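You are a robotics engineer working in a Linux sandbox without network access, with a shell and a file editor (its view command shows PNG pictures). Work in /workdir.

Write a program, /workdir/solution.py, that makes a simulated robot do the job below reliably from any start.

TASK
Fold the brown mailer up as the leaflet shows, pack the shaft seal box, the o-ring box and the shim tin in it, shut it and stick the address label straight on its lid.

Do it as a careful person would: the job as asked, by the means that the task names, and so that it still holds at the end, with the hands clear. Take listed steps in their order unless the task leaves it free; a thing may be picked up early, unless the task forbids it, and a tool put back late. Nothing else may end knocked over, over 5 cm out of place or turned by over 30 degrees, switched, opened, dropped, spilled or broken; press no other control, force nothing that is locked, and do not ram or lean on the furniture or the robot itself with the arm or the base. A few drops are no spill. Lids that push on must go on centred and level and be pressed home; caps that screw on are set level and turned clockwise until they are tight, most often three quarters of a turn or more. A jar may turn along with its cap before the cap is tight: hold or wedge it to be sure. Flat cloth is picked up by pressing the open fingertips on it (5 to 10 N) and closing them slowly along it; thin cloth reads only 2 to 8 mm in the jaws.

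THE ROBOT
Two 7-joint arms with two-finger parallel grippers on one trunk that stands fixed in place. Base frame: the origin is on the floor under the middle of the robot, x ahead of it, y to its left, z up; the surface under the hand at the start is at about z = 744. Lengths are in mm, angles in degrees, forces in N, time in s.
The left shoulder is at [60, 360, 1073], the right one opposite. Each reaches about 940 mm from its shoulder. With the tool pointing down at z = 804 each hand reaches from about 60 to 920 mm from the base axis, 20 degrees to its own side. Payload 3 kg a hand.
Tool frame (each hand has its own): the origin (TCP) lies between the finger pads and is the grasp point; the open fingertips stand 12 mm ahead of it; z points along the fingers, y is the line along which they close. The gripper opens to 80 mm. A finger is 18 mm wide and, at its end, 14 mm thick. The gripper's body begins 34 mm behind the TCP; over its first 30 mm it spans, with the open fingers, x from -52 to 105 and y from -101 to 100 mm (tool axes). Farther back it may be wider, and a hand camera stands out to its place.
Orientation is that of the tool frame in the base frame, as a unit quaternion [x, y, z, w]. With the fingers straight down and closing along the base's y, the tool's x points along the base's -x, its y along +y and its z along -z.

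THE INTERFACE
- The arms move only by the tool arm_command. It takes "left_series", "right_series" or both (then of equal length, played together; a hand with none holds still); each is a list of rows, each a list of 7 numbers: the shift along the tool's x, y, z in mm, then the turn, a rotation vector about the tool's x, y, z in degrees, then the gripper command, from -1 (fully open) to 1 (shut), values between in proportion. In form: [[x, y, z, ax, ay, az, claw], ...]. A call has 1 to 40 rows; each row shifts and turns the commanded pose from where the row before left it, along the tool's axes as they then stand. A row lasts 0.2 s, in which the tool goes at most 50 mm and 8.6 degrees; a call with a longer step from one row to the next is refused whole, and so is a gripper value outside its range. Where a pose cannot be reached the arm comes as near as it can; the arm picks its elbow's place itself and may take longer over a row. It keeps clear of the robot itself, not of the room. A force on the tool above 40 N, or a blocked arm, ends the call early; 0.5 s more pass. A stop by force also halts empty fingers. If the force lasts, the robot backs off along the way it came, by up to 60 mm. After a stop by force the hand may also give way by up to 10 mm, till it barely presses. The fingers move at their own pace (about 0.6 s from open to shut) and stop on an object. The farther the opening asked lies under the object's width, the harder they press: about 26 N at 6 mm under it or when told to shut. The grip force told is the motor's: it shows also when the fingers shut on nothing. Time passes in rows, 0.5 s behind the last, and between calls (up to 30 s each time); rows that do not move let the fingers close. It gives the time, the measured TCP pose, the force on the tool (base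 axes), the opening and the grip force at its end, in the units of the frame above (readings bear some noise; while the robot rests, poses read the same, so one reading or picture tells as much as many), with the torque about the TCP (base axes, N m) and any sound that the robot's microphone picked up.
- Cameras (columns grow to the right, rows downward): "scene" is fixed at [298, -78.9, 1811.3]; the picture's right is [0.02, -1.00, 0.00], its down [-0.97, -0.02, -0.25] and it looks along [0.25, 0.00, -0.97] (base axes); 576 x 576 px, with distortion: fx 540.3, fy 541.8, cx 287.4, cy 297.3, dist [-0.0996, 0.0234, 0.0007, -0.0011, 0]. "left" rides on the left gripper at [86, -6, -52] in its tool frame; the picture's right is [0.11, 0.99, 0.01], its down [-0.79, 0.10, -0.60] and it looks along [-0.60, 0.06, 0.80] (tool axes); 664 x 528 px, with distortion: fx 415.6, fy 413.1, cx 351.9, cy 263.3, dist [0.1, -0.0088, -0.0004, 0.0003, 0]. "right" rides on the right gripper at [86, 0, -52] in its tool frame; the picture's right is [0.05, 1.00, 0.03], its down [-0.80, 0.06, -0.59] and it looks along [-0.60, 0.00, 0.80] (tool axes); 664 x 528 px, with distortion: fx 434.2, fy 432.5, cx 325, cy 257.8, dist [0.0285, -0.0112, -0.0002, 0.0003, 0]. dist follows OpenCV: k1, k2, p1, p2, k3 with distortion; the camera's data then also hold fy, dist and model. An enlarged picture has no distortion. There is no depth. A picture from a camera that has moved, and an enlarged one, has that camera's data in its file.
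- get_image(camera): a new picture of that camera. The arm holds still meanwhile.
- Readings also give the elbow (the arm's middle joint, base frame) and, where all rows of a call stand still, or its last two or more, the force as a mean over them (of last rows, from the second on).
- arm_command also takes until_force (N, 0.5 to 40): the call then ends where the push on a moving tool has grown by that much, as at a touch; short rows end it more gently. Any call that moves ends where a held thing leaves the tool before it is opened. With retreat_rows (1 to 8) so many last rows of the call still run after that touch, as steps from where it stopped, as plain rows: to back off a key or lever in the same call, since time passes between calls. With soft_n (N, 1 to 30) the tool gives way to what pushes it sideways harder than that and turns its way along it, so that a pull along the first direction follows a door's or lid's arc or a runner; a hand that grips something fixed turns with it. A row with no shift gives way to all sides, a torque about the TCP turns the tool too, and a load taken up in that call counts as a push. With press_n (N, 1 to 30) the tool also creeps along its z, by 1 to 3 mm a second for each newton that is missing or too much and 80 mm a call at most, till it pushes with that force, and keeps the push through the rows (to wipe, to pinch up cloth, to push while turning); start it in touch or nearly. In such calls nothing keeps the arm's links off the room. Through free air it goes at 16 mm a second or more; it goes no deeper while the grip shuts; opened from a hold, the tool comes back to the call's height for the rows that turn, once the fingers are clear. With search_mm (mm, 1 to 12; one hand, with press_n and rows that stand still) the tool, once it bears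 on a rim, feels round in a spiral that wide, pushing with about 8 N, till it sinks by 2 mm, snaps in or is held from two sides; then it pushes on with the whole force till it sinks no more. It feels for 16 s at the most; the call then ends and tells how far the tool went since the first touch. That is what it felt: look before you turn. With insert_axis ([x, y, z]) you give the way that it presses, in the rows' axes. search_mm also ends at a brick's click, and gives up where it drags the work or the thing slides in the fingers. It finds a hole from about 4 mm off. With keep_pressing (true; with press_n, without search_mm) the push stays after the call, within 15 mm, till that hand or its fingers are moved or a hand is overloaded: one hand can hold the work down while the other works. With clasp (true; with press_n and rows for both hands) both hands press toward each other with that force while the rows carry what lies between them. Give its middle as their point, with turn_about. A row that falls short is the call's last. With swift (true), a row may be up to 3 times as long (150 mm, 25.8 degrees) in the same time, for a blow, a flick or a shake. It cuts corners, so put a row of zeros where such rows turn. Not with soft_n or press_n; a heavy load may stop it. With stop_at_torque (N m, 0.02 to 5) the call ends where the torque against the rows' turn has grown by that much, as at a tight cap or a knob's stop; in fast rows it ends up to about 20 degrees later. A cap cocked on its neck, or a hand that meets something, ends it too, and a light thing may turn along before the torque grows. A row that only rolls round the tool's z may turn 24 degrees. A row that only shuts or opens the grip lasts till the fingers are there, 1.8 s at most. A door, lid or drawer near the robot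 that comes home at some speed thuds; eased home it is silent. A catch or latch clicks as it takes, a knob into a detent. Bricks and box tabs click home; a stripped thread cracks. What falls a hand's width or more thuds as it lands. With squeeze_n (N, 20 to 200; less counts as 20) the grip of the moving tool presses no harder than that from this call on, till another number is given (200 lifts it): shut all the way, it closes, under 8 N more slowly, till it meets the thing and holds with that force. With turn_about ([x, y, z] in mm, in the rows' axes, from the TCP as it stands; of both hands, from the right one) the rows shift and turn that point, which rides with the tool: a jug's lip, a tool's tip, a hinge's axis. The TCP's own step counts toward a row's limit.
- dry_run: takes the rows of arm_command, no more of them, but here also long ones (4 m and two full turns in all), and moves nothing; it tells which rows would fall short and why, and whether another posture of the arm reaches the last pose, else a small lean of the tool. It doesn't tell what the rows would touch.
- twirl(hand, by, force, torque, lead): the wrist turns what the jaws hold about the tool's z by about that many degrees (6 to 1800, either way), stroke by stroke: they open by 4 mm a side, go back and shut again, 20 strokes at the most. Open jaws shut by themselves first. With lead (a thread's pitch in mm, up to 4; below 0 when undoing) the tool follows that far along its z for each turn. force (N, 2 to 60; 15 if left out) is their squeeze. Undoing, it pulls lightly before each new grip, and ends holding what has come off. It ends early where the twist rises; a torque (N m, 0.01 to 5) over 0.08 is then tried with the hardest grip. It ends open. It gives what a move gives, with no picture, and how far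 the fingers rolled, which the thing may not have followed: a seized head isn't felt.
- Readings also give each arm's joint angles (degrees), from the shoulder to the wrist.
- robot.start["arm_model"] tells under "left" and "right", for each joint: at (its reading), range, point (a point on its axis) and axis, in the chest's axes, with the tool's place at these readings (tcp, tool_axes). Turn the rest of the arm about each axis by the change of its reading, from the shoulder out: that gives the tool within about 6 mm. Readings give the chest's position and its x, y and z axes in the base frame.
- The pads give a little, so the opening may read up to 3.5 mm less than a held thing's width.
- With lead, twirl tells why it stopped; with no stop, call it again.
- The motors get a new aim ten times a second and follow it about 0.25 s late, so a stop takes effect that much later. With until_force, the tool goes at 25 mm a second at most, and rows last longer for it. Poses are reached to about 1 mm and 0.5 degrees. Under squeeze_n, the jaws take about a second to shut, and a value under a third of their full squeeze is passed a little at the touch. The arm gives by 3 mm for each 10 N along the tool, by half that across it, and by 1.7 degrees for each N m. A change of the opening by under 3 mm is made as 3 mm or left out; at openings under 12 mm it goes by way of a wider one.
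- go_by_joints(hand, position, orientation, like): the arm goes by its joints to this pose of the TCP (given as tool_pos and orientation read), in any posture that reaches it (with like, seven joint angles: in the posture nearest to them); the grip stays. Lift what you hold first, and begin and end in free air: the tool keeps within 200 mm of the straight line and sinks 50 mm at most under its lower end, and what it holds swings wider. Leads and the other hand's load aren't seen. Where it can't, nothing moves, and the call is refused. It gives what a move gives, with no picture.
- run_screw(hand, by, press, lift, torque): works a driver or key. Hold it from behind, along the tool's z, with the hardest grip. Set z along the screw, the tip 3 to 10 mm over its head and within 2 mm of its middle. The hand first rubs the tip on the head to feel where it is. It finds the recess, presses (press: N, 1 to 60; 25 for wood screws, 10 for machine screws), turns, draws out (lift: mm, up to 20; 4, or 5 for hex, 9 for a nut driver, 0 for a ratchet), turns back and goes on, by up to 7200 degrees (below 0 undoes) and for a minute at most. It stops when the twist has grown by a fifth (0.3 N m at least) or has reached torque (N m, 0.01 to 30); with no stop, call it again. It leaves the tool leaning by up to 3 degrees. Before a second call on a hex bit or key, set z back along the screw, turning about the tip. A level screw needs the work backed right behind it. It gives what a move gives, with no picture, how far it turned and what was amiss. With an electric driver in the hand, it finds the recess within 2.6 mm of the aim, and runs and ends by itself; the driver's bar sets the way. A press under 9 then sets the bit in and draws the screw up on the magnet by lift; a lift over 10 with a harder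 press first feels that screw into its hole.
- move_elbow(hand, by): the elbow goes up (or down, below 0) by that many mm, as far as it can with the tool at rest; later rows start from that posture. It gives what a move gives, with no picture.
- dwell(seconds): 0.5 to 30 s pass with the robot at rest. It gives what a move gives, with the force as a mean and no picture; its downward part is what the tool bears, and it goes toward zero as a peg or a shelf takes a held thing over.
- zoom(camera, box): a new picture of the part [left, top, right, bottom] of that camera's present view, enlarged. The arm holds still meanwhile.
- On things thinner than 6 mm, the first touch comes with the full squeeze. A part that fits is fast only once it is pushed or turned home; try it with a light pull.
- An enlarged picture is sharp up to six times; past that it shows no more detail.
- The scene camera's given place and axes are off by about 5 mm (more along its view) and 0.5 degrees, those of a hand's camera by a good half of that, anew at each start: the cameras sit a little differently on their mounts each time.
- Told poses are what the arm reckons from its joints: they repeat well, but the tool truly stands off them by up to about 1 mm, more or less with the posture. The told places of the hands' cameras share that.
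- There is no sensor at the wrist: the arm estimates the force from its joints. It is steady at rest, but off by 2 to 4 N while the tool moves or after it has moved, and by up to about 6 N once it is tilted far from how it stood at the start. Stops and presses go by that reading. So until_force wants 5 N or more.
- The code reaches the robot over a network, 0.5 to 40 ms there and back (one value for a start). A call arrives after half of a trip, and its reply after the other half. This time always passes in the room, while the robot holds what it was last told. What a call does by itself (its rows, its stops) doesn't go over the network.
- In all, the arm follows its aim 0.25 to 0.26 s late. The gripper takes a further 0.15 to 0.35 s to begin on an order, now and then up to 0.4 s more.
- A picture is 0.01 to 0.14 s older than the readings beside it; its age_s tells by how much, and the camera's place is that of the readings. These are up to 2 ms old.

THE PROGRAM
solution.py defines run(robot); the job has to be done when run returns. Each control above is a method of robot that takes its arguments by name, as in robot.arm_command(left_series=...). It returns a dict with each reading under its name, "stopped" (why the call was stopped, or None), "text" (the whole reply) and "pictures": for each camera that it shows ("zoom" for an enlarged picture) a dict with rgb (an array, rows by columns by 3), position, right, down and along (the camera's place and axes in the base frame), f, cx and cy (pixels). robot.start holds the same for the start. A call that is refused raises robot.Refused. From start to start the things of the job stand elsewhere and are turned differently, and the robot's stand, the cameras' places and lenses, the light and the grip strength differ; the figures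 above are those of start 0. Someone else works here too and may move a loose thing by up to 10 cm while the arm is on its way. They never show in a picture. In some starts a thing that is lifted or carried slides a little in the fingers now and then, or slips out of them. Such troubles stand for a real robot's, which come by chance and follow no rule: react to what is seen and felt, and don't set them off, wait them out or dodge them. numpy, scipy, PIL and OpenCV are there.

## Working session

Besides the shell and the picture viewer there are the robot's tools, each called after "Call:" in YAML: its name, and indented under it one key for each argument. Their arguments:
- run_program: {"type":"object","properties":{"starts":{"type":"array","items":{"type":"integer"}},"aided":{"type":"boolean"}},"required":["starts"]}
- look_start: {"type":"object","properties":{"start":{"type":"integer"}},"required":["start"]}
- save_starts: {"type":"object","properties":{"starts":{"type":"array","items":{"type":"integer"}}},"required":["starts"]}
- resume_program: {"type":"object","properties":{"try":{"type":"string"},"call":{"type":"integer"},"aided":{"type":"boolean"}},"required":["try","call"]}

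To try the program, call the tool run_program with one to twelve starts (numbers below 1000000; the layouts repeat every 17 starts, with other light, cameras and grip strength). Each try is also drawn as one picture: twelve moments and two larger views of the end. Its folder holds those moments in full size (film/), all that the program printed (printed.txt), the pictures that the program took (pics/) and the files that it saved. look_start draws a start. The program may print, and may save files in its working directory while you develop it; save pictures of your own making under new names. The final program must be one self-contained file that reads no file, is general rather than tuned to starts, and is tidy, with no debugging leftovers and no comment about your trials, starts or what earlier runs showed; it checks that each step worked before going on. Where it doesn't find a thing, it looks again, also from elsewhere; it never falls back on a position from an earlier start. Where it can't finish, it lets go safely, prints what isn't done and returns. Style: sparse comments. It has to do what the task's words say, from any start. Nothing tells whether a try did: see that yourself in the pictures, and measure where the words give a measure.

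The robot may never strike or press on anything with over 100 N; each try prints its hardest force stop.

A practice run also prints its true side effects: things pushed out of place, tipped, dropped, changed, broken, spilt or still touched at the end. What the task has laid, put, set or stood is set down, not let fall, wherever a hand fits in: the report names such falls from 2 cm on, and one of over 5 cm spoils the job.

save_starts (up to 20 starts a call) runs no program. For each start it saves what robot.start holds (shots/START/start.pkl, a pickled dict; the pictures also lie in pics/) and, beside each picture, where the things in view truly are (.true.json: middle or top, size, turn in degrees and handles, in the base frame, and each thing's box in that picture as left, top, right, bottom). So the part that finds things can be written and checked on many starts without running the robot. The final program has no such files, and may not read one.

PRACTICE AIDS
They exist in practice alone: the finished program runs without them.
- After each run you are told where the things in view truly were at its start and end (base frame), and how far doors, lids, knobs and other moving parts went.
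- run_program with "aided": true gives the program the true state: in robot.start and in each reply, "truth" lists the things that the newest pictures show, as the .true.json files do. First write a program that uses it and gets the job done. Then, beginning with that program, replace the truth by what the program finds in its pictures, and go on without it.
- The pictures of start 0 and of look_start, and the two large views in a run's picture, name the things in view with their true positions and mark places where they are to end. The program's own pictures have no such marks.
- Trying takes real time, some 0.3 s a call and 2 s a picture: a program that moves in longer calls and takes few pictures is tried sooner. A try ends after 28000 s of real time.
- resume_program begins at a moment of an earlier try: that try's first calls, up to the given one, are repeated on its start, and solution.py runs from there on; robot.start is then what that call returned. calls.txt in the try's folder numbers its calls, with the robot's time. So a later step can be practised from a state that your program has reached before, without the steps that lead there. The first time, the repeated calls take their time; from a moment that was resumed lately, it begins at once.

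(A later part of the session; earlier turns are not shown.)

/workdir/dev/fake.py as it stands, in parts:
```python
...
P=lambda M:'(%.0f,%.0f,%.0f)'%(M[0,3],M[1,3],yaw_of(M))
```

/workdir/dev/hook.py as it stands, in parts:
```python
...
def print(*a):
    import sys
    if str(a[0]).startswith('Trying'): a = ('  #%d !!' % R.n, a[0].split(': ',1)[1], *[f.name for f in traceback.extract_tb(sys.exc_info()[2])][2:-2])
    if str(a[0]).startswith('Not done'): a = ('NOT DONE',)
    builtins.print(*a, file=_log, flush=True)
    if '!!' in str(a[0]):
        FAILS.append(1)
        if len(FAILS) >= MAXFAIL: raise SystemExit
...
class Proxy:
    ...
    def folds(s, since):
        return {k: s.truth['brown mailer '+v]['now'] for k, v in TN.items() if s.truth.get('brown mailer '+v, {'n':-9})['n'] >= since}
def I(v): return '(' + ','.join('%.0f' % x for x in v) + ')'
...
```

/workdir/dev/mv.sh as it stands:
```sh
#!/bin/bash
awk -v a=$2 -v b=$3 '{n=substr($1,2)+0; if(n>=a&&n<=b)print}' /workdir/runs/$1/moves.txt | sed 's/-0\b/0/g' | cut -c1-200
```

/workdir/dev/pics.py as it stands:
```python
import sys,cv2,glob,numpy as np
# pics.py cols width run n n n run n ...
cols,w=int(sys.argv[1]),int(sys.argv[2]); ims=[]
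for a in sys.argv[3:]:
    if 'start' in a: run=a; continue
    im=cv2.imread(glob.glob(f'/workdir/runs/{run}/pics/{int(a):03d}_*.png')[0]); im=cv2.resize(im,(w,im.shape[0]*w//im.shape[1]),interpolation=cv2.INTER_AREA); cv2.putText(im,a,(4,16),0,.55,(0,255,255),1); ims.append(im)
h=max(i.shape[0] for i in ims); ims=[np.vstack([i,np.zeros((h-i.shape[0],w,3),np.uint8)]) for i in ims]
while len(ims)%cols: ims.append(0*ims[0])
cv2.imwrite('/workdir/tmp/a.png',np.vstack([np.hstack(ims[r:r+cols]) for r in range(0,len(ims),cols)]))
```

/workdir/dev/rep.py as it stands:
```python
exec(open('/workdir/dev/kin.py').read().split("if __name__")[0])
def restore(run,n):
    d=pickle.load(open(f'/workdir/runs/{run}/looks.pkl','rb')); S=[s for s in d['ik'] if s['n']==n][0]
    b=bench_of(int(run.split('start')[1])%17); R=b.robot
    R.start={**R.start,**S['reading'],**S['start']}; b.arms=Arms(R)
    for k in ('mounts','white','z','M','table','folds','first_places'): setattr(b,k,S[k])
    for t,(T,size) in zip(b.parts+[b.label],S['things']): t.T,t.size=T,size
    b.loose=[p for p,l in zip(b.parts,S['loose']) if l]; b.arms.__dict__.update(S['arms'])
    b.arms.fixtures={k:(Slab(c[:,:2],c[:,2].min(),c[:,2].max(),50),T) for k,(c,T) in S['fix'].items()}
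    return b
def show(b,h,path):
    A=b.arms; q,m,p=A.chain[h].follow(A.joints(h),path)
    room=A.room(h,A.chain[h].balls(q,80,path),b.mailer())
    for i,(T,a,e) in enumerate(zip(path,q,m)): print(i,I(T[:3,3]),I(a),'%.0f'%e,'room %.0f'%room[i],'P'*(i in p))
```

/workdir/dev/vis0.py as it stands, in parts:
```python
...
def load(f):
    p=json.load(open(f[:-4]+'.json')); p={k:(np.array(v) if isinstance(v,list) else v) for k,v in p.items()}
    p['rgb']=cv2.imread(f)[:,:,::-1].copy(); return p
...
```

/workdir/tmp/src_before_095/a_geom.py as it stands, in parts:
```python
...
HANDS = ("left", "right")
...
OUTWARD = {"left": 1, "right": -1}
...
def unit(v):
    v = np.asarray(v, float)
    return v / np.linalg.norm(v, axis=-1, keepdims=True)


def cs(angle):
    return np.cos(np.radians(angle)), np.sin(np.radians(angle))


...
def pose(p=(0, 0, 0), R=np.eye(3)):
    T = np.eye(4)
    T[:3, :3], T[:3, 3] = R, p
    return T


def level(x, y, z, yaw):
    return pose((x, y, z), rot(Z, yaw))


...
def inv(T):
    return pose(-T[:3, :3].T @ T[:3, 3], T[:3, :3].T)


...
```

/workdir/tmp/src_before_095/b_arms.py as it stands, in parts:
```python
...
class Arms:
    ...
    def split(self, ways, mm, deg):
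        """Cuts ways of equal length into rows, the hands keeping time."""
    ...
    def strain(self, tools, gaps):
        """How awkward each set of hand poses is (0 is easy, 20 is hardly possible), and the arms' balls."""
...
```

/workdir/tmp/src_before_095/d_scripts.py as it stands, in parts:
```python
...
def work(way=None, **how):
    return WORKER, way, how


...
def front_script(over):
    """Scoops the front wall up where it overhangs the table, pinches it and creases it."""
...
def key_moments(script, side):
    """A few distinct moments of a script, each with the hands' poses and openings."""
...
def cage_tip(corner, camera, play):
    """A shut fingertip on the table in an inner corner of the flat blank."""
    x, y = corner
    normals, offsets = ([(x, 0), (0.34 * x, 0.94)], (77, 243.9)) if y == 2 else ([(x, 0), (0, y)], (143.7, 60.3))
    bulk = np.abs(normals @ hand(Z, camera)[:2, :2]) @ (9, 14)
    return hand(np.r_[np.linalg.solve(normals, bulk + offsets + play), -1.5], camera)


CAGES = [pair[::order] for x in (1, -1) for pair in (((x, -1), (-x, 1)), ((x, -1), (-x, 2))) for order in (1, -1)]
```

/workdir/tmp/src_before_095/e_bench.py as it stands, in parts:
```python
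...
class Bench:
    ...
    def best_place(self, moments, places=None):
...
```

```bash
cd /workdir && cat dev/fake.py; cat > tmp/t1.py <<'EOF'
exec(open('/workdir/dev/rep.py').read())
d=pickle.load(open('/workdir/runs/095_start137/looks.pkl','rb')); print([s['n'] for s in d['ik']][-20:])
n=[s['n'] for s in d['ik'] if s['n']<=92][-1]
bench=restore('095_start137',n); arms=bench.arms
script = front_script(128)
plans = []
for side in (1, -1):
    lip = pose((55 * side, -121.5, 0))
    places = [bench.table @ level(-25, y, 1.5, yaw) @ inv(lip) for y in range(-300, 400, 20) for yaw in (-100, -90, -80)]
    moments = key_moments(script, side) + key_moments([work(cage_tip((1, -1), (1, 0), 2))], side)
    g,c=bench.best_place(moments, [M for M in places if M[1, 3] > -130]); print(side,P(g),c)
    route=bench.route(g); print([P(M) for M in route])
    cameras = [cs(angle) for angle in range(0, 360, 30)]
    def worth(cost):
        count = np.argmax(np.r_[cost, np.inf] > max(16, min(cost[0] + 4, 25)))
        return count - 0.1 * cost[:max(count, 1)].mean(), count
    for cage in CAGES:
        tips = {}
        for h, corner in zip(HANDS, cage):
            tips[h] = corner, max(cameras, key=lambda camera: worth(arms.strain({h: route @ cage_tip(corner, camera, 2)}, {h: 0})[0] + 3 - 3 * OUTWARD[h] * route[:, 1, :2] @ camera))
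        tools = {h: route @ cage_tip(*tips[h], 2) for h in HANDS}
        cost = arms.strain(tools, dict.fromkeys(HANDS, 0))[0]
        c2= 60 * (0.6 - unit((tools["left"] - tools["right"])[:, :3, 3])[:, 1]).clip(0)
        print(cage,I(cost[:8]),I(c2[:8]),[I(arms.strain({h:tools[h][:4]},{h:0})[0]) for h in HANDS],[I(tools[h][0,:2,3]) for h in HANDS])
EOF
OMP_NUM_THREADS=1 python3 tmp/t1.py
```

```text
exec(open('/workdir/dev/vt.py').read())
import json,os
class Fake:
    class Refused(Exception): pass
def truth_of(i):
    T={}
    for j in (i,i+17,i+34):
        for f in glob.glob(f'/workdir/shots/{j}/pics/*.true.json'): T.update({t['name']:t for t in json.load(open(f))['things']})
    return T
def bench_of(i):
    r=Fake(); r.start=pickle.load(open(f'/workdir/shots/{i}/start.pkl','rb')); r.get_image=lambda camera:r.start
    b=Bench(r); T=truth_of(i); m=T['brown mailer']; b.M=level(*m['centre'],m['yaw']); b.z=b.arms.table=m['centre'][2]-1.5
    w=b.view('scene'); b.bare=[type('V',(),dict(rgb=0,sample=lambda s,i,p:np.ones(p.shape),sees=lambda s,p:p[...,1]<600,covered=lambda s,k,p,t:False))()]; b.table,free=find_table(w,b.z); b.free=free; free=468
    b.arms.fixtures["leaflet"] = (block(330, 1600, -20, 0, 200), b.table @ pose(free * X, rot(Y, -54)) @ pose(165 * X))
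    for p in b.parts: t=T[p.name]; p.T=level(*t['centre'][:2],b.z,t['yaw']); p.size=np.array(t['size'])
    t=T['address label']; b.label.T=level(*t['centre'],t['yaw']); b.note_feeder(); b.first_places=[p.T for p in b.parts]
    return b
P=lambda M:'(%.0f,%.0f,%.0f)'%(M[0,3],M[1,3],yaw_of(M))
[76, 77, 79, 80, 81, 83, 85, 86, 87, 88, 89, 90, 91, 92, 93, 94, 98, 99, 103, 104]
1 (402,162,-104) 184.62699567498694
['(491,108,-174)', '(488,113,-173)', '(484,118,-171)', '(479,123,-169)', '(474,127,-165)', '(467,131,-161)', '(461,135,-156)', '(454,138,-151)', '(448,140,-145)', '(441,142,-139)', '(435,144,-133)', '(429,145,-128)', '(424,146,-122)', '(419,147,-118)', '(415,149,-113)', '(411,151,-110)', '(408,154,-107)', '(405,157,-105)', '(402,162,-105)']
((1, -1), (-1, 1)) (241,230,238,265,300,284,231,273) (18,18,20,23,26,31,36,42) ['(3,5,7,8)', '(237,225,231,257)'] ['(325,162)', '(658,55)']
((-1, 1), (1, -1)) (237,222,231,257,290,275,223,268) (55,55,53,50,46,42,37,31) ['(237,222,231,257)', '(0,0,0,0)'] ['(658,55)', '(322,168)']
((1, -1), (-1, 2)) (187,182,195,191,258,291,271,280) (0,0,0,0,0,3,8,13) ['(3,5,7,8)', '(184,177,188,182)'] ['(325,162)', '(605,-128)']
((-1, 2), (1, -1)) (184,177,188,182,249,281,264,274) (79,79,78,75,72,69,64,59) ['(184,177,188,182)', '(0,0,0,0)'] ['(605,-128)', '(322,168)']
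((-1, -1), (1, 1)) (169,190,148,94,167,247,125,16) (4,4,2,0,0,0,0,0) ['(169,190,148,94)', '(0,0,0,0)'] ['(637,201)', '(338,14)']
((1, 1), (-1, -1)) (376,810,596,697,545,593,1012,449) (68,68,70,72,75,78,82,85) ['(0,0,0,0)', '(376,786,578,652)'] ['(338,14)', '(637,201)']
((-1, -1), (1, 2)) (182,203,158,104,176,253,128,17) (0,0,0,0,0,0,0,0) ['(169,190,148,94)', '(13,12,10,10)'] ['(637,201)', '(422,-145)']
((1, 2), (-1, -1)) (567,1114,869,1001,899,874,992,482) (87,87,88,90,91,93,94,95) ['(0,0,0,0)', '(376,786,578,652)'] ['(422,-145)', '(637,201)']
-1 (386,-43,-84) 173.102740257471
['(491,108,-174)', '(488,104,-173)', '(484,99,-172)', '(479,95,-169)', '(474,90,-166)', '(468,84,-162)', '(461,78,-158)', '(454,72,-152)', '(447,65,-147)', '(441,58,-141)', '(434,50,-135)', '(428,42,-129)', '(422,33,-123)', '(416,24,-117)', '(411,15,-111)', '(407,6,-106)', '(403,-3,-101)', '(400,-11,-96)', '(397,-19,-92)', '(394,-26,-89)', '(391,-33,-87)', '(389,-39,-85)', '(386,-43,-85)']
((1, -1), (-1, 1)) (243,228,229,249,275,301,254,224) (17,17,19,21,25,29,34,39) ['(5,5,4,4)', '(237,223,224,245)'] ['(322,168)', '(658,55)']
((-1, 1), (1, -1)) (247,234,233,253,280,307,260,229) (56,55,53,51,48,44,39,34) ['(237,225,224,245)', '(9,9,9,8)'] ['(658,55)', '(323,170)']
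((1, -1), (-1, 2)) (189,184,194,181,244,268,254,283) (0,0,0,0,0,2,6,11) ['(5,5,4,4)', '(184,179,190,177)'] ['(322,168)', '(605,-128)']
((-1, 2), (1, -1)) (193,188,198,185,249,274,260,287) (80,79,78,76,74,70,66,62) ['(184,179,190,177)', '(9,9,9,8)'] ['(605,-128)', '(323,170)']
((-1, -1), (1, 1)) (169,191,158,111,137,232,178,61) (4,3,2,0,0,0,0,0) ['(169,191,158,111)', '(0,0,0,0)'] ['(637,201)', '(340,13)']
((1, 1), (-1, -1)) (377,511,282,153,64,21,21,29) (68,69,70,72,75,78,81,84) ['(0,0,0,0)', '(376,500,281,152)'] ['(346,16)', '(637,201)']
((-1, -1), (1, 2)) (186,209,176,129,154,246,189,74) (0,0,0,0,0,0,0,0) ['(169,191,158,111)', '(17,18,19,18)'] ['(637,201)', '(425,-142)']
((1, 2), (-1, -1)) (574,757,470,337,273,270,322,388) (87,87,88,89,91,92,94,95) ['(0,0,0,0)', '(376,500,281,152)'] ['(425,-142)', '(637,201)']
```

```bash
cd /workdir && python3 dev/pics.py 2 576 095_start137 21 095_start148 21; ls runs/095_start148/pics | head -40 | tr '\n' ' '; cat src/c_vision.py
```

```text
000_left.json 000_left.png 000_right.json 000_right.png 000_scene.json 000_scene.png 019_scene.json 019_scene.png 024_zoom.json 024_zoom.png 025_left.json 025_left.png 026_right.json 026_right.png 031_left.json 031_left.png 033_left.json 033_left.png 036_left.json 036_left.png 042_right.json 042_right.png 045_right.json 045_right.png 048_right.json 048_right.png 059_left.json 059_left.png 068_scene.json 068_scene.png 074_left.json 074_left.png 080_left.json 080_left.png 085_left.json 085_left.png 092_right.json 092_right.png 097_zoom.json 097_zoom.png 

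# ---------------------------------------------------------------- vision

def brownness(rgb):
    red, green = np.log(rgb[..., 0] / rgb[..., 1]), np.log(rgb[..., 1] / rgb[..., 2])
    return np.clip(np.minimum(red + green, 3 * np.minimum(red, green) + 0.15) / 0.52, 0, 1)


def without_print(image):
    return cv2.morphologyEx(np.clip(image, 0, 1), cv2.MORPH_CLOSE, np.ones((13, 13)))


def purpleness(rgb):
    red, green, blue = np.log(rgb + 0.04).transpose(2, 0, 1)
    return without_print(np.minimum(red + blue - 2 * green, 2 * (red - green)) / 0.55 - 0.1)


def greenness(rgb):
    red, green, blue = np.log(rgb + 0.04).transpose(2, 0, 1)
    return without_print(np.minimum(green - red, 2 * (green - blue)) / 0.5 - 0.1)


def paleness(rgb):
    return np.clip(rgb[..., 0], 0, 1.6)


def whiteness(rgb):
    return np.clip(rgb.min(-1), 0, 1.6)


def tinness(rgb):
    """High on the tin's cream top, low on its blue rim."""
    return 3 * np.clip(np.log(rgb[..., 0] / rgb[..., 2]), -0.2, 0.08) + 0.55 * np.clip(rgb[..., 2], 0.6, 1.1)


class View:
    """An undistorted picture, its colours given as multiples of the table's."""

    def __init__(self, camera, picture, mount, balls):
        self.camera, self.balls = camera, balls
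        axes = np.column_stack([picture[k] for k in ("right", "down", "along")])
        self.told = pose(picture["position"], Rotation.from_matrix(axes).as_matrix())
        self.C = self.told @ nudge(mount)
        self.f = np.array([picture["f"], picture.get("fy", picture["f"])])
        self.centre = np.array([picture["cx"], picture["cy"]])
        rgb = np.asarray(picture["rgb"], np.float32) + 4
        self.size = np.array(rgb.shape[1::-1])
        if picture.get("dist") is not None:
            K = np.array([[self.f[0], 0, self.centre[0]], [0, self.f[1], self.centre[1]], [0, 0, 1]])
            maps = cv2.initUndistortRectifyMap(K, np.array(picture["dist"]), None, K, rgb.shape[1::-1], cv2.CV_32F)
            rgb = cv2.remap(rgb, *maps, cv2.INTER_LINEAR, borderMode=cv2.BORDER_REPLICATE)
        self.rgb = cv2.GaussianBlur(rgb, (0, 0), 0.6)

    def usual_colour(self, points):
        seen = points[self.sees(points)]
        return np.median(self.sample(self.rgb, seen) if len(seen) > 30 else self.rgb.reshape(-1, 3), 0)

    def project(self, points):
        P = apply(inv(self.C), points)
        return P[..., :2] / np.maximum(P[..., 2:], 1) * self.f + self.centre

    def sample(self, image, points):
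        uv = self.project(points).astype(np.float32)
        out = cv2.remap(image, uv.reshape(len(uv), -1, 2), None, cv2.INTER_LINEAR, borderMode=cv2.BORDER_REPLICATE)
        return out.reshape(uv.shape[:-1] + image.shape[2:])

    def sees(self, points):
        """Which points lie in the picture and are not hidden by the robot."""
        uv = self.project(points)
        rays = unit(points - self.C[:3, 3])
        balls = self.balls[:, :3] - self.C[:3, 3]
        tangent = (balls ** 2).sum(1) - (self.balls[:, 3] + 3) ** 2
        hidden = rays @ balls[tangent > 0].T > np.sqrt(tangent[tangent > 0])
        return ((uv > 8) & (uv < self.size - 9)).all(-1) & ~hidden.any(-1)

    def plan(self, frame, xs, ys):
        """The picture laid on a plane, indexed by x and y, and where it is seen."""
        grid = apply(frame, np.stack(np.meshgrid(xs, ys, [0], indexing="ij"), -1)[:, :, 0])
        return self.sample(self.rgb, grid), self.sees(grid)

    def contour(self, body):
        """Points on each slab's outline in this view: the slab's number, the point, the way out."""
        eye, rows = self.C[:3, 3], []
        for k, (slab, T) in enumerate(body):
            sight = apply(inv(T), eye) - slab.edge
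            on = (sight * slab.side).sum(1) * (sight * slab.face).sum(1) < 0
            out = unit(np.cross(np.cross(slab.side[on], slab.face[on]), sight[on]))
            out *= np.sign((out * (slab.side + slab.face)[on]).sum(1))[:, None]
            rows.append((np.full(on.sum(), k), apply(T, slab.edge[on]), out @ T[:3, :3].T))
        index, points, out = map(np.concatenate, zip(*rows))
        seen = self.sees(points)
        return index[seen], points[seen], out[seen]

    def covered(self, body, points, through=False):
        """Which points lie behind the body; with `through`, also those in front of it."""
        eye = self.C[:3, 3]
        if through:
            points = eye + 5 * (points - eye)
        hidden = np.zeros(points.shape[:-1], bool)
        for slab, T in body:
            hidden |= slab.hides(apply(inv(T), eye), apply(inv(T), points))
        return hidden

    def edges(self, body, image, reach, behind=()):
        """How far outside the body's outline the image steps down, point by point."""
        index, points, out = self.contour(body)
        free = ~self.covered(body, points + 0.3 * out, True) & ~self.covered(body, points + 4 * out, True)
        free &= ~self.covered(behind, points)
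        index, points, out = index[free], points[free], out[free]
        pixel = np.linalg.norm(points - self.C[:3, 3], axis=1) / self.f[0]
        if not len(points):
            return index, points, out, pixel, pixel, pixel
        n = int(min(reach / np.median(pixel), 60)) + 4
        offsets = np.arange(-n, n + 1) * pixel[:, None]
        profile = self.sample(image, points[:, None] + offsets[..., None] * out[:, None])
        drop = (profile[:, :-4] + profile[:, 1:-3] - profile[:, 3:-1] - profile[:, 4:]) / 2
        best = 1 + (drop * (1 - 0.4 * np.abs(np.linspace(-1, 1, 2 * n - 3))))[:, 1:-1].argmax(1)
        a, b, c = (drop[np.arange(len(best)), best + i] for i in (-1, 0, 1))
        found = best + 2 - n + np.clip((c - a) / np.maximum(4 * b - 2 * a - 2 * c, 1e-6), -1, 1)
        return index, points, out, found * pixel, b, pixel


def fit(views, colour, build, guess, spread, reaches=(12, 6, 3, 2), behind=(), mounts=None):
    """Moves the body build(x) onto its outline in the views.

    Gives x, the share of the outline that was found where it should be, and the outline's seen points.
    With mounts(x), the cameras' own offsets are fitted too.
    """
    guess, spread = np.array(guess, float), np.array(spread, float)
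    images = [colour(view.rgb) for view in views]

    def cameras(x):
        return [view.told @ nudge(mounts(x)[view.camera]) if mounts else view.C for view in views]

    def scaled(body):
        return np.array([T * np.r_[slab.corners.max(0) - slab.corners.min(0), 1] for slab, T in body])

    def residuals(x):
        frames = scaled(build(x))
        return np.concatenate([np.einsum("ni,nij,nj->n", plane @ inv(C), frames[index], local)
                               for C, (index, local, plane) in zip(cameras(x), marks)])

    x = guess.copy()
    for reach in reaches:
        body, marks, strength, noise = build(x), [], [], []
        inverse = np.linalg.inv(scaled(body))
        for view, image, view.C in zip(views, images, cameras(x)):
            index, points, out, offset, drop, pixel = view.edges(body, image, reach, behind)
            local = np.einsum("nij,nj->ni", inverse[index], np.c_[points, np.ones(len(points))])
            marks.append((index, local, np.c_[out, -(out * points).sum(1) - offset] @ view.C))
            strength.append(np.clip((drop - 0.1) / 0.2, 0, 1))
            noise.append(0.5 + 0.5 * pixel)
        strength, noise = np.concatenate(strength), np.concatenate(noise)
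        if len(noise) < 12:
            return guess, 0.0, 0
        r = residuals(x)
        J = np.transpose([(residuals(x + 0.01 * e) - r) / 0.01 for e in np.eye(len(x))])
        change = np.zeros(len(x))
        for scale in (reach, reach / 2, reach / 4, reach / 4):
            w = strength / (2 * noise) ** 2 / (1 + ((r + J @ change) / np.maximum(scale, noise)) ** 2) ** 2
            change = np.linalg.solve(J.T * w @ J + np.diag(spread ** -2), (guess - x) / spread ** 2 - J.T * w @ r)
        x += change
    return x, np.mean((strength > 0.3) & (np.abs(r + J @ change) < 1 + noise)), len(noise)


def search(view, colour, body, around, span, yaws, mm, margin, count=1):
    """The likeliest level poses of a body within `span` of a point, with their scores, best first."""
    xs, ys = (np.arange(-v, v, mm) for v in span)
    rgb, seen = view.plan(pose(around), xs, ys)
    image = np.where(seen, colour(rgb) - 0.5, 0).astype(np.float32)
    eye, scores = view.C[:3, 3] - around, []
    for yaw in yaws:
        shadows = [apply(level(0, 0, 0, yaw) @ T, slab.corners) - eye for slab, T in body]
        shadows = [(eye - P * eye[2] / P[:, 2:])[:, [1, 0]] / mm for P in shadows]
        n = int(np.abs(np.vstack(shadows)).max() + margin / mm) + 2
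        mask = np.ones((2 * n + 1, 2 * n + 1), np.uint8)
        for P in shadows:
            cv2.fillConvexPoly(mask, cv2.convexHull(np.round(8 * (P + n)).astype(np.int32)), 0, shift=3)
        inside = cv2.dilate(mask, None) == 0
        ring = (mask > 0) & (cv2.distanceTransform(mask, cv2.DIST_L2, 3) <= margin / mm)
        scores.append(cv2.filter2D(image, -1, inside / inside.sum() - ring / ring.sum(),
                                   borderType=cv2.BORDER_CONSTANT))
    best, which, found = np.max(scores, 0), np.argmax(scores, 0), []
    for _ in range(count):
        i, j = np.unravel_index(best.argmax(), best.shape)
        found.append((float(best[i, j]), np.r_[around + [xs[i], ys[j], 0], yaws[which[i, j]]]))
        cv2.circle(best, (int(j), int(i)), int(30 / mm), -1, -1)
    return found


def find_table(view, z):
    """The table's frame, on its front edge with x pointing inward, and how deep it is free."""
    xs, ys, lines = np.arange(190, 1050, 2), np.arange(-350, 560, 8), []
    for yaw in np.arange(-25, 25.1, 0.5):
        rgb, seen = view.plan(level(0, 0, z, yaw), xs, ys)
        seen &= np.subtract.outer(xs * cs(yaw)[0], ys * cs(yaw)[1]) > 190
        shade = np.log(rgb) @ [[0.33, 2, 1], [0.33, -2, 1], [0.33, 0, -2]]
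        rise = np.clip(shade[3:] - shade[:-3], -0.08, 0.08) * (seen[3:] & seen[:-3])[..., None]
        front = np.linalg.norm(rise[:, ys > -150].mean(1), axis=1) * (xs[3:] < 520)
        lines.append((front.max(), yaw, front, rise))
    top, yaw, front, rise = max(lines, key=lambda line: line[0])
    near = np.flatnonzero((front > 0.6 * top) & (np.abs(xs[3:] - xs[3 + front.argmax()]) < 25))
    edge = xs[near[-1]]
    rear = cv2.dilate(np.linalg.norm(cv2.blur(rise, (5, 1)), axis=2), np.ones((3, 1)))
    rear = cv2.erode(rear, np.ones((1, 28)), borderValue=0).max(1) * (xs[3:] > edge + 300)
    return level(0, 0, z, yaw) @ pose(edge * X), xs[np.argmax(rear > 0.5 * rear.max())] - edge


def scan(views, M, folds, name, angles):
    """The angle at which one fold, with all that hangs on it, best explains the pictures."""
    moving = [name]
    for other, panel in PANELS.items():
        if panel[0] in moving:
            moving.append(other)
    scores = np.zeros(len(angles))
    for i, angle in enumerate(angles):
        body = mailer_body(M, {**folds, name: angle})
        for view in views:
            _, points, out = view.contour([part for part, other in zip(body, PANELS) if other in moving])
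            if len(points):
                rgb = view.sample(view.rgb, points[:, None] + np.arange(-4.5, 5, 1.5)[:, None] * out[:, None])
                contrast = np.abs(np.log(rgb[:, 3:-1] / rgb[:, 1:-3])).max((1, 2))
                shown, free = ~view.covered(body, points + 0.5 * out), ~view.covered(body, points + 4 * out, True)
                brown = brownness(rgb) > 0.45
                scores[i] += (shown * (np.clip(contrast / 0.25, 0, 1) - 0.5)).sum()
                scores[i] -= 1.5 * (~brown[:, :3].any(1) | free & brown[:, -2:].all(1)).sum()
    return float(angles[np.argmax(scores - 0.05 * np.abs(angles - folds[name]))])Traceback (most recent call last):
  File "/workdir/dev/pics.py", line 6, in <module>
    im=cv2.imread(glob.glob(f'/workdir/runs/{run}/pics/{int(a):03d}_*.png')[0]); im=cv2.resize(im,(w,im.shape[0]*w//im.shape[1]),interpolation=cv2.INTER_AREA); cv2.putText(im,a,(4,16),0,.55,(0,255,255),1); ims.append(im)
                  ~~~~~~~~~~~~~~~~~~~~~~~~~~~~~~~~~~~~~~~~~~~~~~~~~~~~~~~~~^^^
IndexError: list index out of range
```

```bash
cd /workdir && python3 dev/pics.py 2 576 095_start137 21 095_start148 19; cat > tmp/t2.py <<'EOF'
exec(open('/workdir/dev/rep.py').read())
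for run in sorted(glob.glob('/workdir/runs/0[89]*')):
    try: S=pickle.load(open(run+'/state_1.pkl','rb'))
    except Exception: continue
    T=inv(S['table'])@S['fix']['leaflet'][1]@pose(-165*X)
    print(run.split('/')[-1], int(run.split('start')[1])%17, P(S['table']), 'free %.0f'%T[0,3], end=' | ')
EOF
OMP_NUM_THREADS=1 python3 tmp/t2.py; cat dev/vt.py
```

```text
080_start0 0 (356,-37,-6) free 474 | 080_start1 1 (281,-25,-5) free 472 | 080_start2 2 (361,44,7) free 456 | 080_start3 3 (263,-25,-6) free 468 | 080_start4 4 (256,-2,-0) free 460 | 080_start8 8 (310,35,6) free 462 | 082_start0 0 (356,-37,-6) free 474 | 082_start2 2 (361,44,7) free 458 | 082_start3 3 (263,-25,-6) free 468 | 082_start4 4 (258,0,0) free 458 | 082_start5 5 (310,5,1) free 470 | 082_start6 6 (342,63,10) free 458 | 082_start7 7 (363,81,12) free 466 | 082_start9 9 (289,-72,-14) free 464 | 083_start10 10 (405,-28,-4) free 454 | 083_start11 11 (425,-22,-3) free 452 | 083_start12 12 (309,-74,-14) free 462 | 083_start13 13 (412,-7,-1) free 468 | 083_start15 15 (333,77,13) free 460 | 083_start3 3 (265,-25,-6) free 468 | 083_start4 4 (258,0,0) free 458 | 083_start9 9 (285,-74,-15) free 466 | 086_start102 0 (354,-40,-6) free 476 | 086_start103 1 (283,-22,-4) free 472 | 086_start104 2 (363,45,7) free 452 | 086_start105 3 (265,-23,-5) free 476 | 086_start107 5 (308,3,0) free 472 | 086_start108 6 (339,60,10) free 394 | 086_start109 7 (361,80,12) free 464 | 086_start110 8 (310,35,6) free 462 | 086_start116 14 (378,-70,-10) free 450 | 086_start118 16 (419,97,13) free 484 | 090_start122 3 (265,-25,-6) free 474 | 090_start123 4 (260,0,0) free 458 | 090_start125 6 (341,60,10) free 394 | 090_start126 7 (361,80,12) free 470 | 090_start127 8 (310,35,6) free 460 | 090_start128 9 (285,-74,-15) free 462 | 090_start129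 10 (405,-28,-4) free 452 | 090_start130 11 (421,-26,-4) free 454 | 090_start131 12 (307,-76,-14) free 464 | 090_start132 13 (412,-11,-2) free 472 | 090_start134 15 (334,80,14) free 458 | 090_start135 16 (419,97,13) free 482 | 095_start136 0 (356,-37,-6) free 474 | 095_start137 1 (283,-22,-4) free 308 | 095_start138 2 (364,41,6) free 462 | 095_start139 3 (265,-25,-6) free 472 | 095_start140 4 (260,0,0) free 456 | 095_start141 5 (308,3,0) free 472 | 095_start142 6 (340,63,10) free 454 | 095_start145 9 (289,-72,-14) free 460 | 095_start150 14 (373,-73,-11) free 454 | 095_start151 15 (333,77,13) free 462 | 095_start152 16 (418,93,12) free 492 | import sys,pickle,glob,time
src=''.join(open(f).read() for f in sorted(glob.glob('/workdir/src/*.py')))
exec(compile(src,'/workdir/tmp/all.py','exec')); open('/workdir/tmp/all.py','w').write(src)
np.set_printoptions(precision=1,suppress=True,linewidth=220)
def overlay(v,body,col=(0,0,255),im=None,vis=True):
    if im is None: im=np.clip(v.rgb*130,0,255).astype(np.uint8)[...,::-1].copy()
    i,p,o=v.contour(body)
    if vis and len(p): p=p[~v.covered(body,p+0.5*o)]
    for u in v.project(p): cv2.circle(im,(int(u[0]*16),int(u[1]*16)),14,col,-1,cv2.LINE_AA,4)
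    return im
def sheet(ims,cols,w,f='/workdir/tmp/a.png'):
    ims=[cv2.resize(i,(w,int(i.shape[0]*w/i.shape[1])),interpolation=cv2.INTER_AREA) for i in ims]; h=max(i.shape[0] for i in ims)
    ims=[np.vstack([i,np.zeros((h-i.shape[0],w,3),np.uint8)]) for i in ims]
    while len(ims)%cols: ims.append(0*ims[0])
    cv2.imwrite(f,np.vstack([np.hstack(ims[r:r+cols]) for r in range(0,len(ims),cols)]))
import json
def run_views(run):
    d=pickle.load(open(f'/workdir/runs/{run}/looks.pkl','rb'))
    fs=sorted((f for f in glob.glob(f'/workdir/runs/{run}/pics/*.png') if '/000_' not in f), key=lambda f:int(f.split('/')[-1].split('_')[0]))
    fs=fs[len(fs)-len(d['views']):]
    class L(dict):
        def __missing__(s,n):
            for v,f in zip(d['views'],fs):
                if v['n']==n:
                    p=json.load(open(f[:-3]+'json')); p['rgb']=cv2.imread(f)[...,::-1]
                    w=View(v['camera'],p,v['mount'],v['balls']); w.rgb/=v['white']; w.file=f; w.n=n; w.truth=v.get('truth'); return w
    return L(),d
def state(run,i): return pickle.load(open(f'/workdir/runs/{run}/state_{i}.pkl','rb'))
```

View /workdir/tmp/a.png

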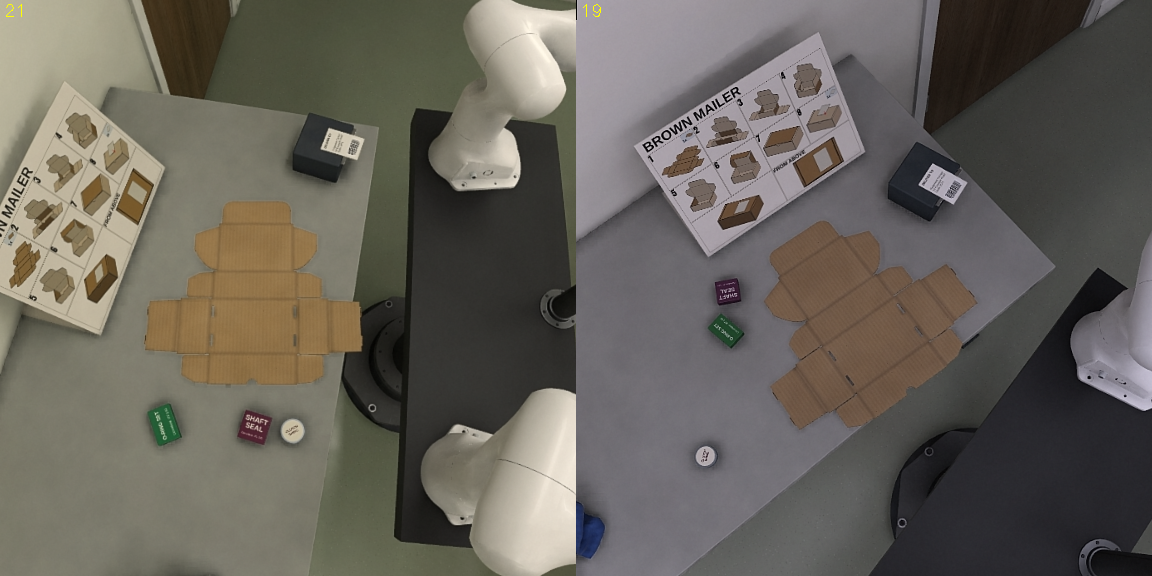

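Call:
save_starts:
  starts: [1000,1001,1002,1003,1004,1005,1006,1007,1008,1009,1010,1011,1012,1013,1014,1015,1016,1017,1018,1019]

```text
shots/1000: start.pkl, pics/000_scene.true.json, pics/000_right.true.json, pics/000_left.true.json
shots/1001: start.pkl, pics/000_scene.true.json, pics/000_right.true.json, pics/000_left.true.json
shots/1002: start.pkl, pics/000_scene.true.json, pics/000_right.true.json, pics/000_left.true.json
shots/1003: start.pkl, pics/000_scene.true.json, pics/000_right.true.json, pics/000_left.true.json
shots/1004: start.pkl, pics/000_scene.true.json, pics/000_right.true.json, pics/000_left.true.json
shots/1005: start.pkl, pics/000_scene.true.json, pics/000_right.true.json, pics/000_left.true.json
shots/1006: start.pkl, pics/000_scene.true.json, pics/000_right.true.json, pics/000_left.true.json
shots/1007: start.pkl, pics/000_scene.true.json, pics/000_right.true.json, pics/000_left.true.json
shots/1008: start.pkl, pics/000_scene.true.json, pics/000_right.true.json, pics/000_left.true.json
shots/1009: start.pkl, pics/000_scene.true.json, pics/000_right.true.json, pics/000_left.true.json
shots/1010: start.pkl, pics/000_scene.true.json, pics/000_right.true.json, pics/000_left.true.json
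shots/1011: start.pkl, pics/000_scene.true.json, pics/000_right.true.json, pics/000_left.true.json
shots/1012: start.pkl, pics/000_scene.true.json, pics/000_right.true.json, pics/000_left.true.json
shots/1013: start.pkl, pics/000_scene.true.json, pics/000_right.true.json, pics/000_left.true.json
shots/1014: start.pkl, pics/000_scene.true.json, pics/000_right.true.json, pics/000_left.true.json
shots/1015: start.pkl, pics/000_scene.true.json, pics/000_right.true.json, pics/000_left.true.json
shots/1016: start.pkl, pics/000_scene.true.json, pics/000_right.true.json, pics/000_left.true.json
shots/1017: start.pkl, pics/000_scene.true.json, pics/000_right.true.json, pics/000_left.true.json
shots/1018: start.pkl, pics/000_scene.true.json, pics/000_right.true.json, pics/000_left.true.json
shots/1019: start.pkl, pics/000_scene.true.json, pics/000_right.true.json, pics/000_left.true.json
```

```bash
cd /workdir && sed -n '/^\[3\]/,$p' runs/095_start140/log.txt | cut -c1-170 | head -8; dev/mv.sh 095_start140 225 257 | grep -v elbow | cut -c1-200; ls shots | wc -l; du -sh shots runs; df -h . | tail -1
```

```text
[3] #220 t338 
  #220 route (377,9,-75) -> (470,100,-75)
  #228 aside shaft seal box (433,347,43) -> (420,480,43)
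  #238 look 0.27,0.51,0.96,0.21,0.27 moved(43,-20,9)
  #245 STOP row 12 (left hand): the held thing left the tool
  #250 look 0.03,0.04,0.05,0.41,0.51 ERR[ -0.8   0.  179.9] t0 moved(172,-119,149) F112/57! B77/91! L-2/5! beL-14/-19! wL1/24!
  #257 STOP row 10 (right hand): the arm was blocked (forearm on something outside)
  #257 !! an arm is blocked play go
#225  L(-312,139,88) f(1,0,0) g64 j15 r(287,14,309) f(1,0,-2) g80 j29 M(0,0,-1)/0 t0 
#226  L(-312,140,28) f(0,0,-1) g64 j23 r(288,14,309) f(1,0,0) g80 j29 M(0,0,-1)/0 t0 
#227  L(-312,140,8) f(-1,0,1) g64 j26 r(287,14,309) f(1,0,-2) g80 j29 M(0,0,-1)/0 t0 
#228  L(-312,140,8) f(-1,0,1) g48 j26 r(287,14,309) f(1,0,-1) g80 j29 M(0,0,-1)/0 t0 
#229  L(-443,161,18) f(-1,-1,0) g48 j26 r(288,14,309) f(1,0,-1) g80 j29 M(0,0,-1)/0 t0 
#230  L(-444,161,9) f(-1,1,0) g48 j28 r(287,14,309) f(1,1,-1) g80 j29 M(0,0,-1)/0 t0 
#231  L(-444,161,9) f(0,1,1) g57 j28 r(287,14,309) f(1,1,-1) g80 j29 M(0,0,-1)/0 t0 
#232  L(-444,160,79) f(-1,0,-1) g57 j17 r(287,14,309) f(-1,0,-1) g80 j29 M(0,0,-1)/0 t0 
#233  l(-444,160,79) f(-1,0,0) g57 j17 R(287,14,309) f(-1,0,-1) g80 j29 M(0,0,-1)/0 t0 
#234  L(-359,171,165) f(-2,-1,0) g70 j13 r(288,14,309) f(1,1,-1) g80 j29 M(0,0,-1)/0 t0 
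#235  L(-328,166,158) f(-1,-1,-1) g70 j11 r(287,14,309) f(0,1,-3) g80 j29 M(0,0,-1)/0 t0 
#237  L(-72,-64,85) f(-1,0,-2) g70 j6 r(287,14,309) f(-1,1,0) g80 j29 M(42,-18,-1)/7 t0 B120 L6 wL4
#243  L(-55,-65,42) f(-3,-6,14) g72 j29 r(247,-3,309) f(0,1,0) g80 j29 M(41,7,9)/6 t7 F47 B147 L17 feL-2 beL-23 wL18 sL3
#244  L(-55,-63,39) f(-1,-2,5) g9 j29 r(247,-3,309) f(0,0,0) g80 j29 M(86,-40,2)/-31 t2 F36 L13 T0 beL-28 wL49 sL2
#245  L(-101,15,41) f(0,-2,0) g0 j25 r(247,-3,309) f(0,2,-1) g80 j29 M(68,4,-1)/-39 t0 F57 B94 beL-19 wL24
#246  L(-142,82,40) f(0,-1,0) g0 j18 R(247,-3,311) f(0,1,-2) g80 j29 M(68,4,-1)/-39 t0 B91
#248  L(-150,95,37) f(0,0,0) g0 j25 R(247,-4,311) f(0,0,-1) g80 j29 M(68,4,-1)/-39 t0 L5
#249  l(-56,-61,37) f(-1,-2,0) g0 j25 R(263,-78,311) f(1,0,-2) g80 j33 M(173,-120,-1)/-31 t0 
#250  L(-56,-61,33) f(0,-2,0) g0 j25 r(263,-78,311) f(2,1,-3) g80 j32 M(173,-120,-1)/-31 t0 
#255  l(226,67,34) f(-1,2,-1) g0 j25 R(206,-104,130) f(-1,0,-1) g80 j35 M(-1,0,-1)/180 t0 
#256  l(226,67,34) f(-1,2,-1) g0 j25 R(176,-99,29) f(0,0,-1) g80 j29 M(-1,0,-1)/180 t0 
#257  l(225,67,34) f(0,2,0) g0 j25 R(165,-31,34) f(1,-1,-2) g80 j33 M(-23,19,-1)/-167 t0 beL-14 sL0
45
194M	shots
4.5G	runs
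/dev/vda        252G  6.1G   76G   8% /
```

```bash
cd /workdir && dev/mv.sh 095_start140 232 244 | cut -c1-200; cat > tmp/t3.py <<'EOF'
exec(open('/workdir/dev/rep.py').read())
d=pickle.load(open('/workdir/runs/095_start140/looks.pkl','rb'))
for s in d['ik']:
    if 222<=s['n']<=245: print(s['n'], I(s['reading']['left_joint angles']), I(s['reading']['left_tool_pos']), I(s['reading']['left_elbow']), P(s['M']), 'cam', I(10*s['arms']['aim']['left'][:3,0]))
b=restore('095_start140',233); print({k:round(v) for k,v in b.folds.items() if abs(v)>2}); print(b.arms.chain['left'].low,b.arms.chain['left'].high)
EOF
OMP_NUM_THREADS=1 python3 tmp/t3.py; ls runs/095_start140/pics | tail -50 | grep png | tr '\n' ' '; sed -n 232,245p runs/095_start140/calls.txt | cut -c1-150
```

```text
#232  L(-444,160,79) f(-1,0,-1) g57 j17 r(287,14,309) f(-1,0,-1) g80 j29 M(0,0,-1)/0 t0 
#233  l(-444,160,79) f(-1,0,0) g57 j17 R(287,14,309) f(-1,0,-1) g80 j29 M(0,0,-1)/0 t0 
#234  L(-359,171,165) f(-2,-1,0) g70 j13 r(288,14,309) f(1,1,-1) g80 j29 M(0,0,-1)/0 t0 
#235  L(-328,166,158) f(-1,-1,-1) g70 j11 r(287,14,309) f(0,1,-3) g80 j29 M(0,0,-1)/0 t0 
#236 move_elbow L(-329,166,158) f(-1,-1,-1) g70 j13 r(287,14,309) f(0,0,-2) g80 j29 M(0,0,-1)/0 t0 
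#237  L(-72,-64,85) f(-1,0,-2) g70 j6 r(287,14,309) f(-1,1,0) g80 j29 M(42,-18,-1)/7 t0 B120 L6 wL4
#238 move_elbow L(-73,-64,85) f(-1,0,0) g70 j7 r(288,14,309) f(0,1,0) g80 j29 M(43,-19,-1)/8 t0 B118
#243  L(-55,-65,42) f(-3,-6,14) g72 j29 r(247,-3,309) f(0,1,0) g80 j29 M(41,7,9)/6 t7 F47 B147 L17 feL-2 beL-23 wL18 sL3
#244  L(-55,-63,39) f(-1,-2,5) g9 j29 r(247,-3,309) f(0,0,0) g80 j29 M(86,-40,2)/-31 t2 F36 L13 T0 beL-28 wL49 sL2
222 (-94,58,83,153,-80,59,6) (434,345,836) (120,640,1230) (377,9,-75) cam (-7,7,0)
225 (-93,45,82,154,-73,47,4) (431,346,836) (129,595,1289) (377,9,-75) cam (-7,7,0)
226 (-81,48,65,151,-84,42,11) (432,346,775) (175,601,1261) (377,9,-75) cam (-7,7,0)
227 (-78,50,61,149,-88,42,13) (432,347,756) (188,604,1248) (377,9,-75) cam (-7,7,0)
228 (-78,50,61,149,-88,42,13) (432,347,756) (188,604,1248) (377,9,-75) cam (-7,7,0)
229 (-97,46,61,149,-84,39,-9) (419,479,765) (102,621,1264) (377,9,-75) cam (-7,7,0)
230 (-95,47,59,148,-86,39,-8) (419,480,756) (107,625,1258) (377,9,-75) cam (-7,7,0)
231 (-95,47,59,148,-86,39,-8) (419,480,756) (107,625,1258) (377,9,-75) cam (-7,7,0)
232 (-109,40,77,153,-71,42,-17) (418,479,826) (64,593,1302) (377,9,-75) cam (-7,7,0)
233 (-109,40,77,153,-71,42,-17) (418,479,826) (65,593,1302) (377,9,-75) cam (-7,7,0)
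234 (-115,38,102,156,-60,46,-14) (449,400,912) (55,560,1331) (377,9,-75) cam (-6,8,0)
235 (-111,36,101,157,-62,42,-11) (452,369,905) (73,553,1336) (377,9,-75) cam (-6,8,-1)
237 (-52,56,76,159,-108,39,40) (294,66,832) (291,529,1231) (377,9,-75) cam (-2,9,-3)
243 (-26,56,66,147,-114,39,64) (285,-9,788) (344,417,1224) (368,-37,-67) cam (-4,9,-3)
244 (-26,56,66,147,-115,40,65) (286,-8,786) (344,417,1223) (368,-37,-67) cam (-4,9,-3)
245 (-40,50,62,150,-114,29,49) (340,65,788) (313,474,1246) (368,-37,-67) cam (-3,9,-3)
{'front': 75, 'back': 90, 'lid': 5, ('back ear', 1): -19, ('back ear', -1): -19}
[-164.  -99. -164.    6. -164.  -33. -209.] [164.  99. 164. 174. 164. 179. 119.]
260_left.png 276_zoom.png 277_left.png 278_right.png 279_scene.png 288_zoom.png 289_left.png 290_right.png 291_scene.png 297_zoom.png 298_left.png 299_right.png 300_scene.png 311_zoom.png 312_left.png 313_right.png 314_scene.png 317_zoom.png 318_left.png 319_right.png 320_scene.png 323_zoom.png 324_left.png 325_right.png 326_scene.png 232 356.8 s arm_command
233 357.6 s arm_command
234 362.5 s arm_command
235 363.2 s arm_command
236 364.4 s move_elbow
237 367.2 s arm_command
238 368.2 s move_elbow
239 368.2 s zoom
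240 368.3 s get_image
241 368.3 s get_image
242 368.5 s get_image
243 373.0 s arm_command
244 375.1 s arm_command
245 378.0 s arm_command
```

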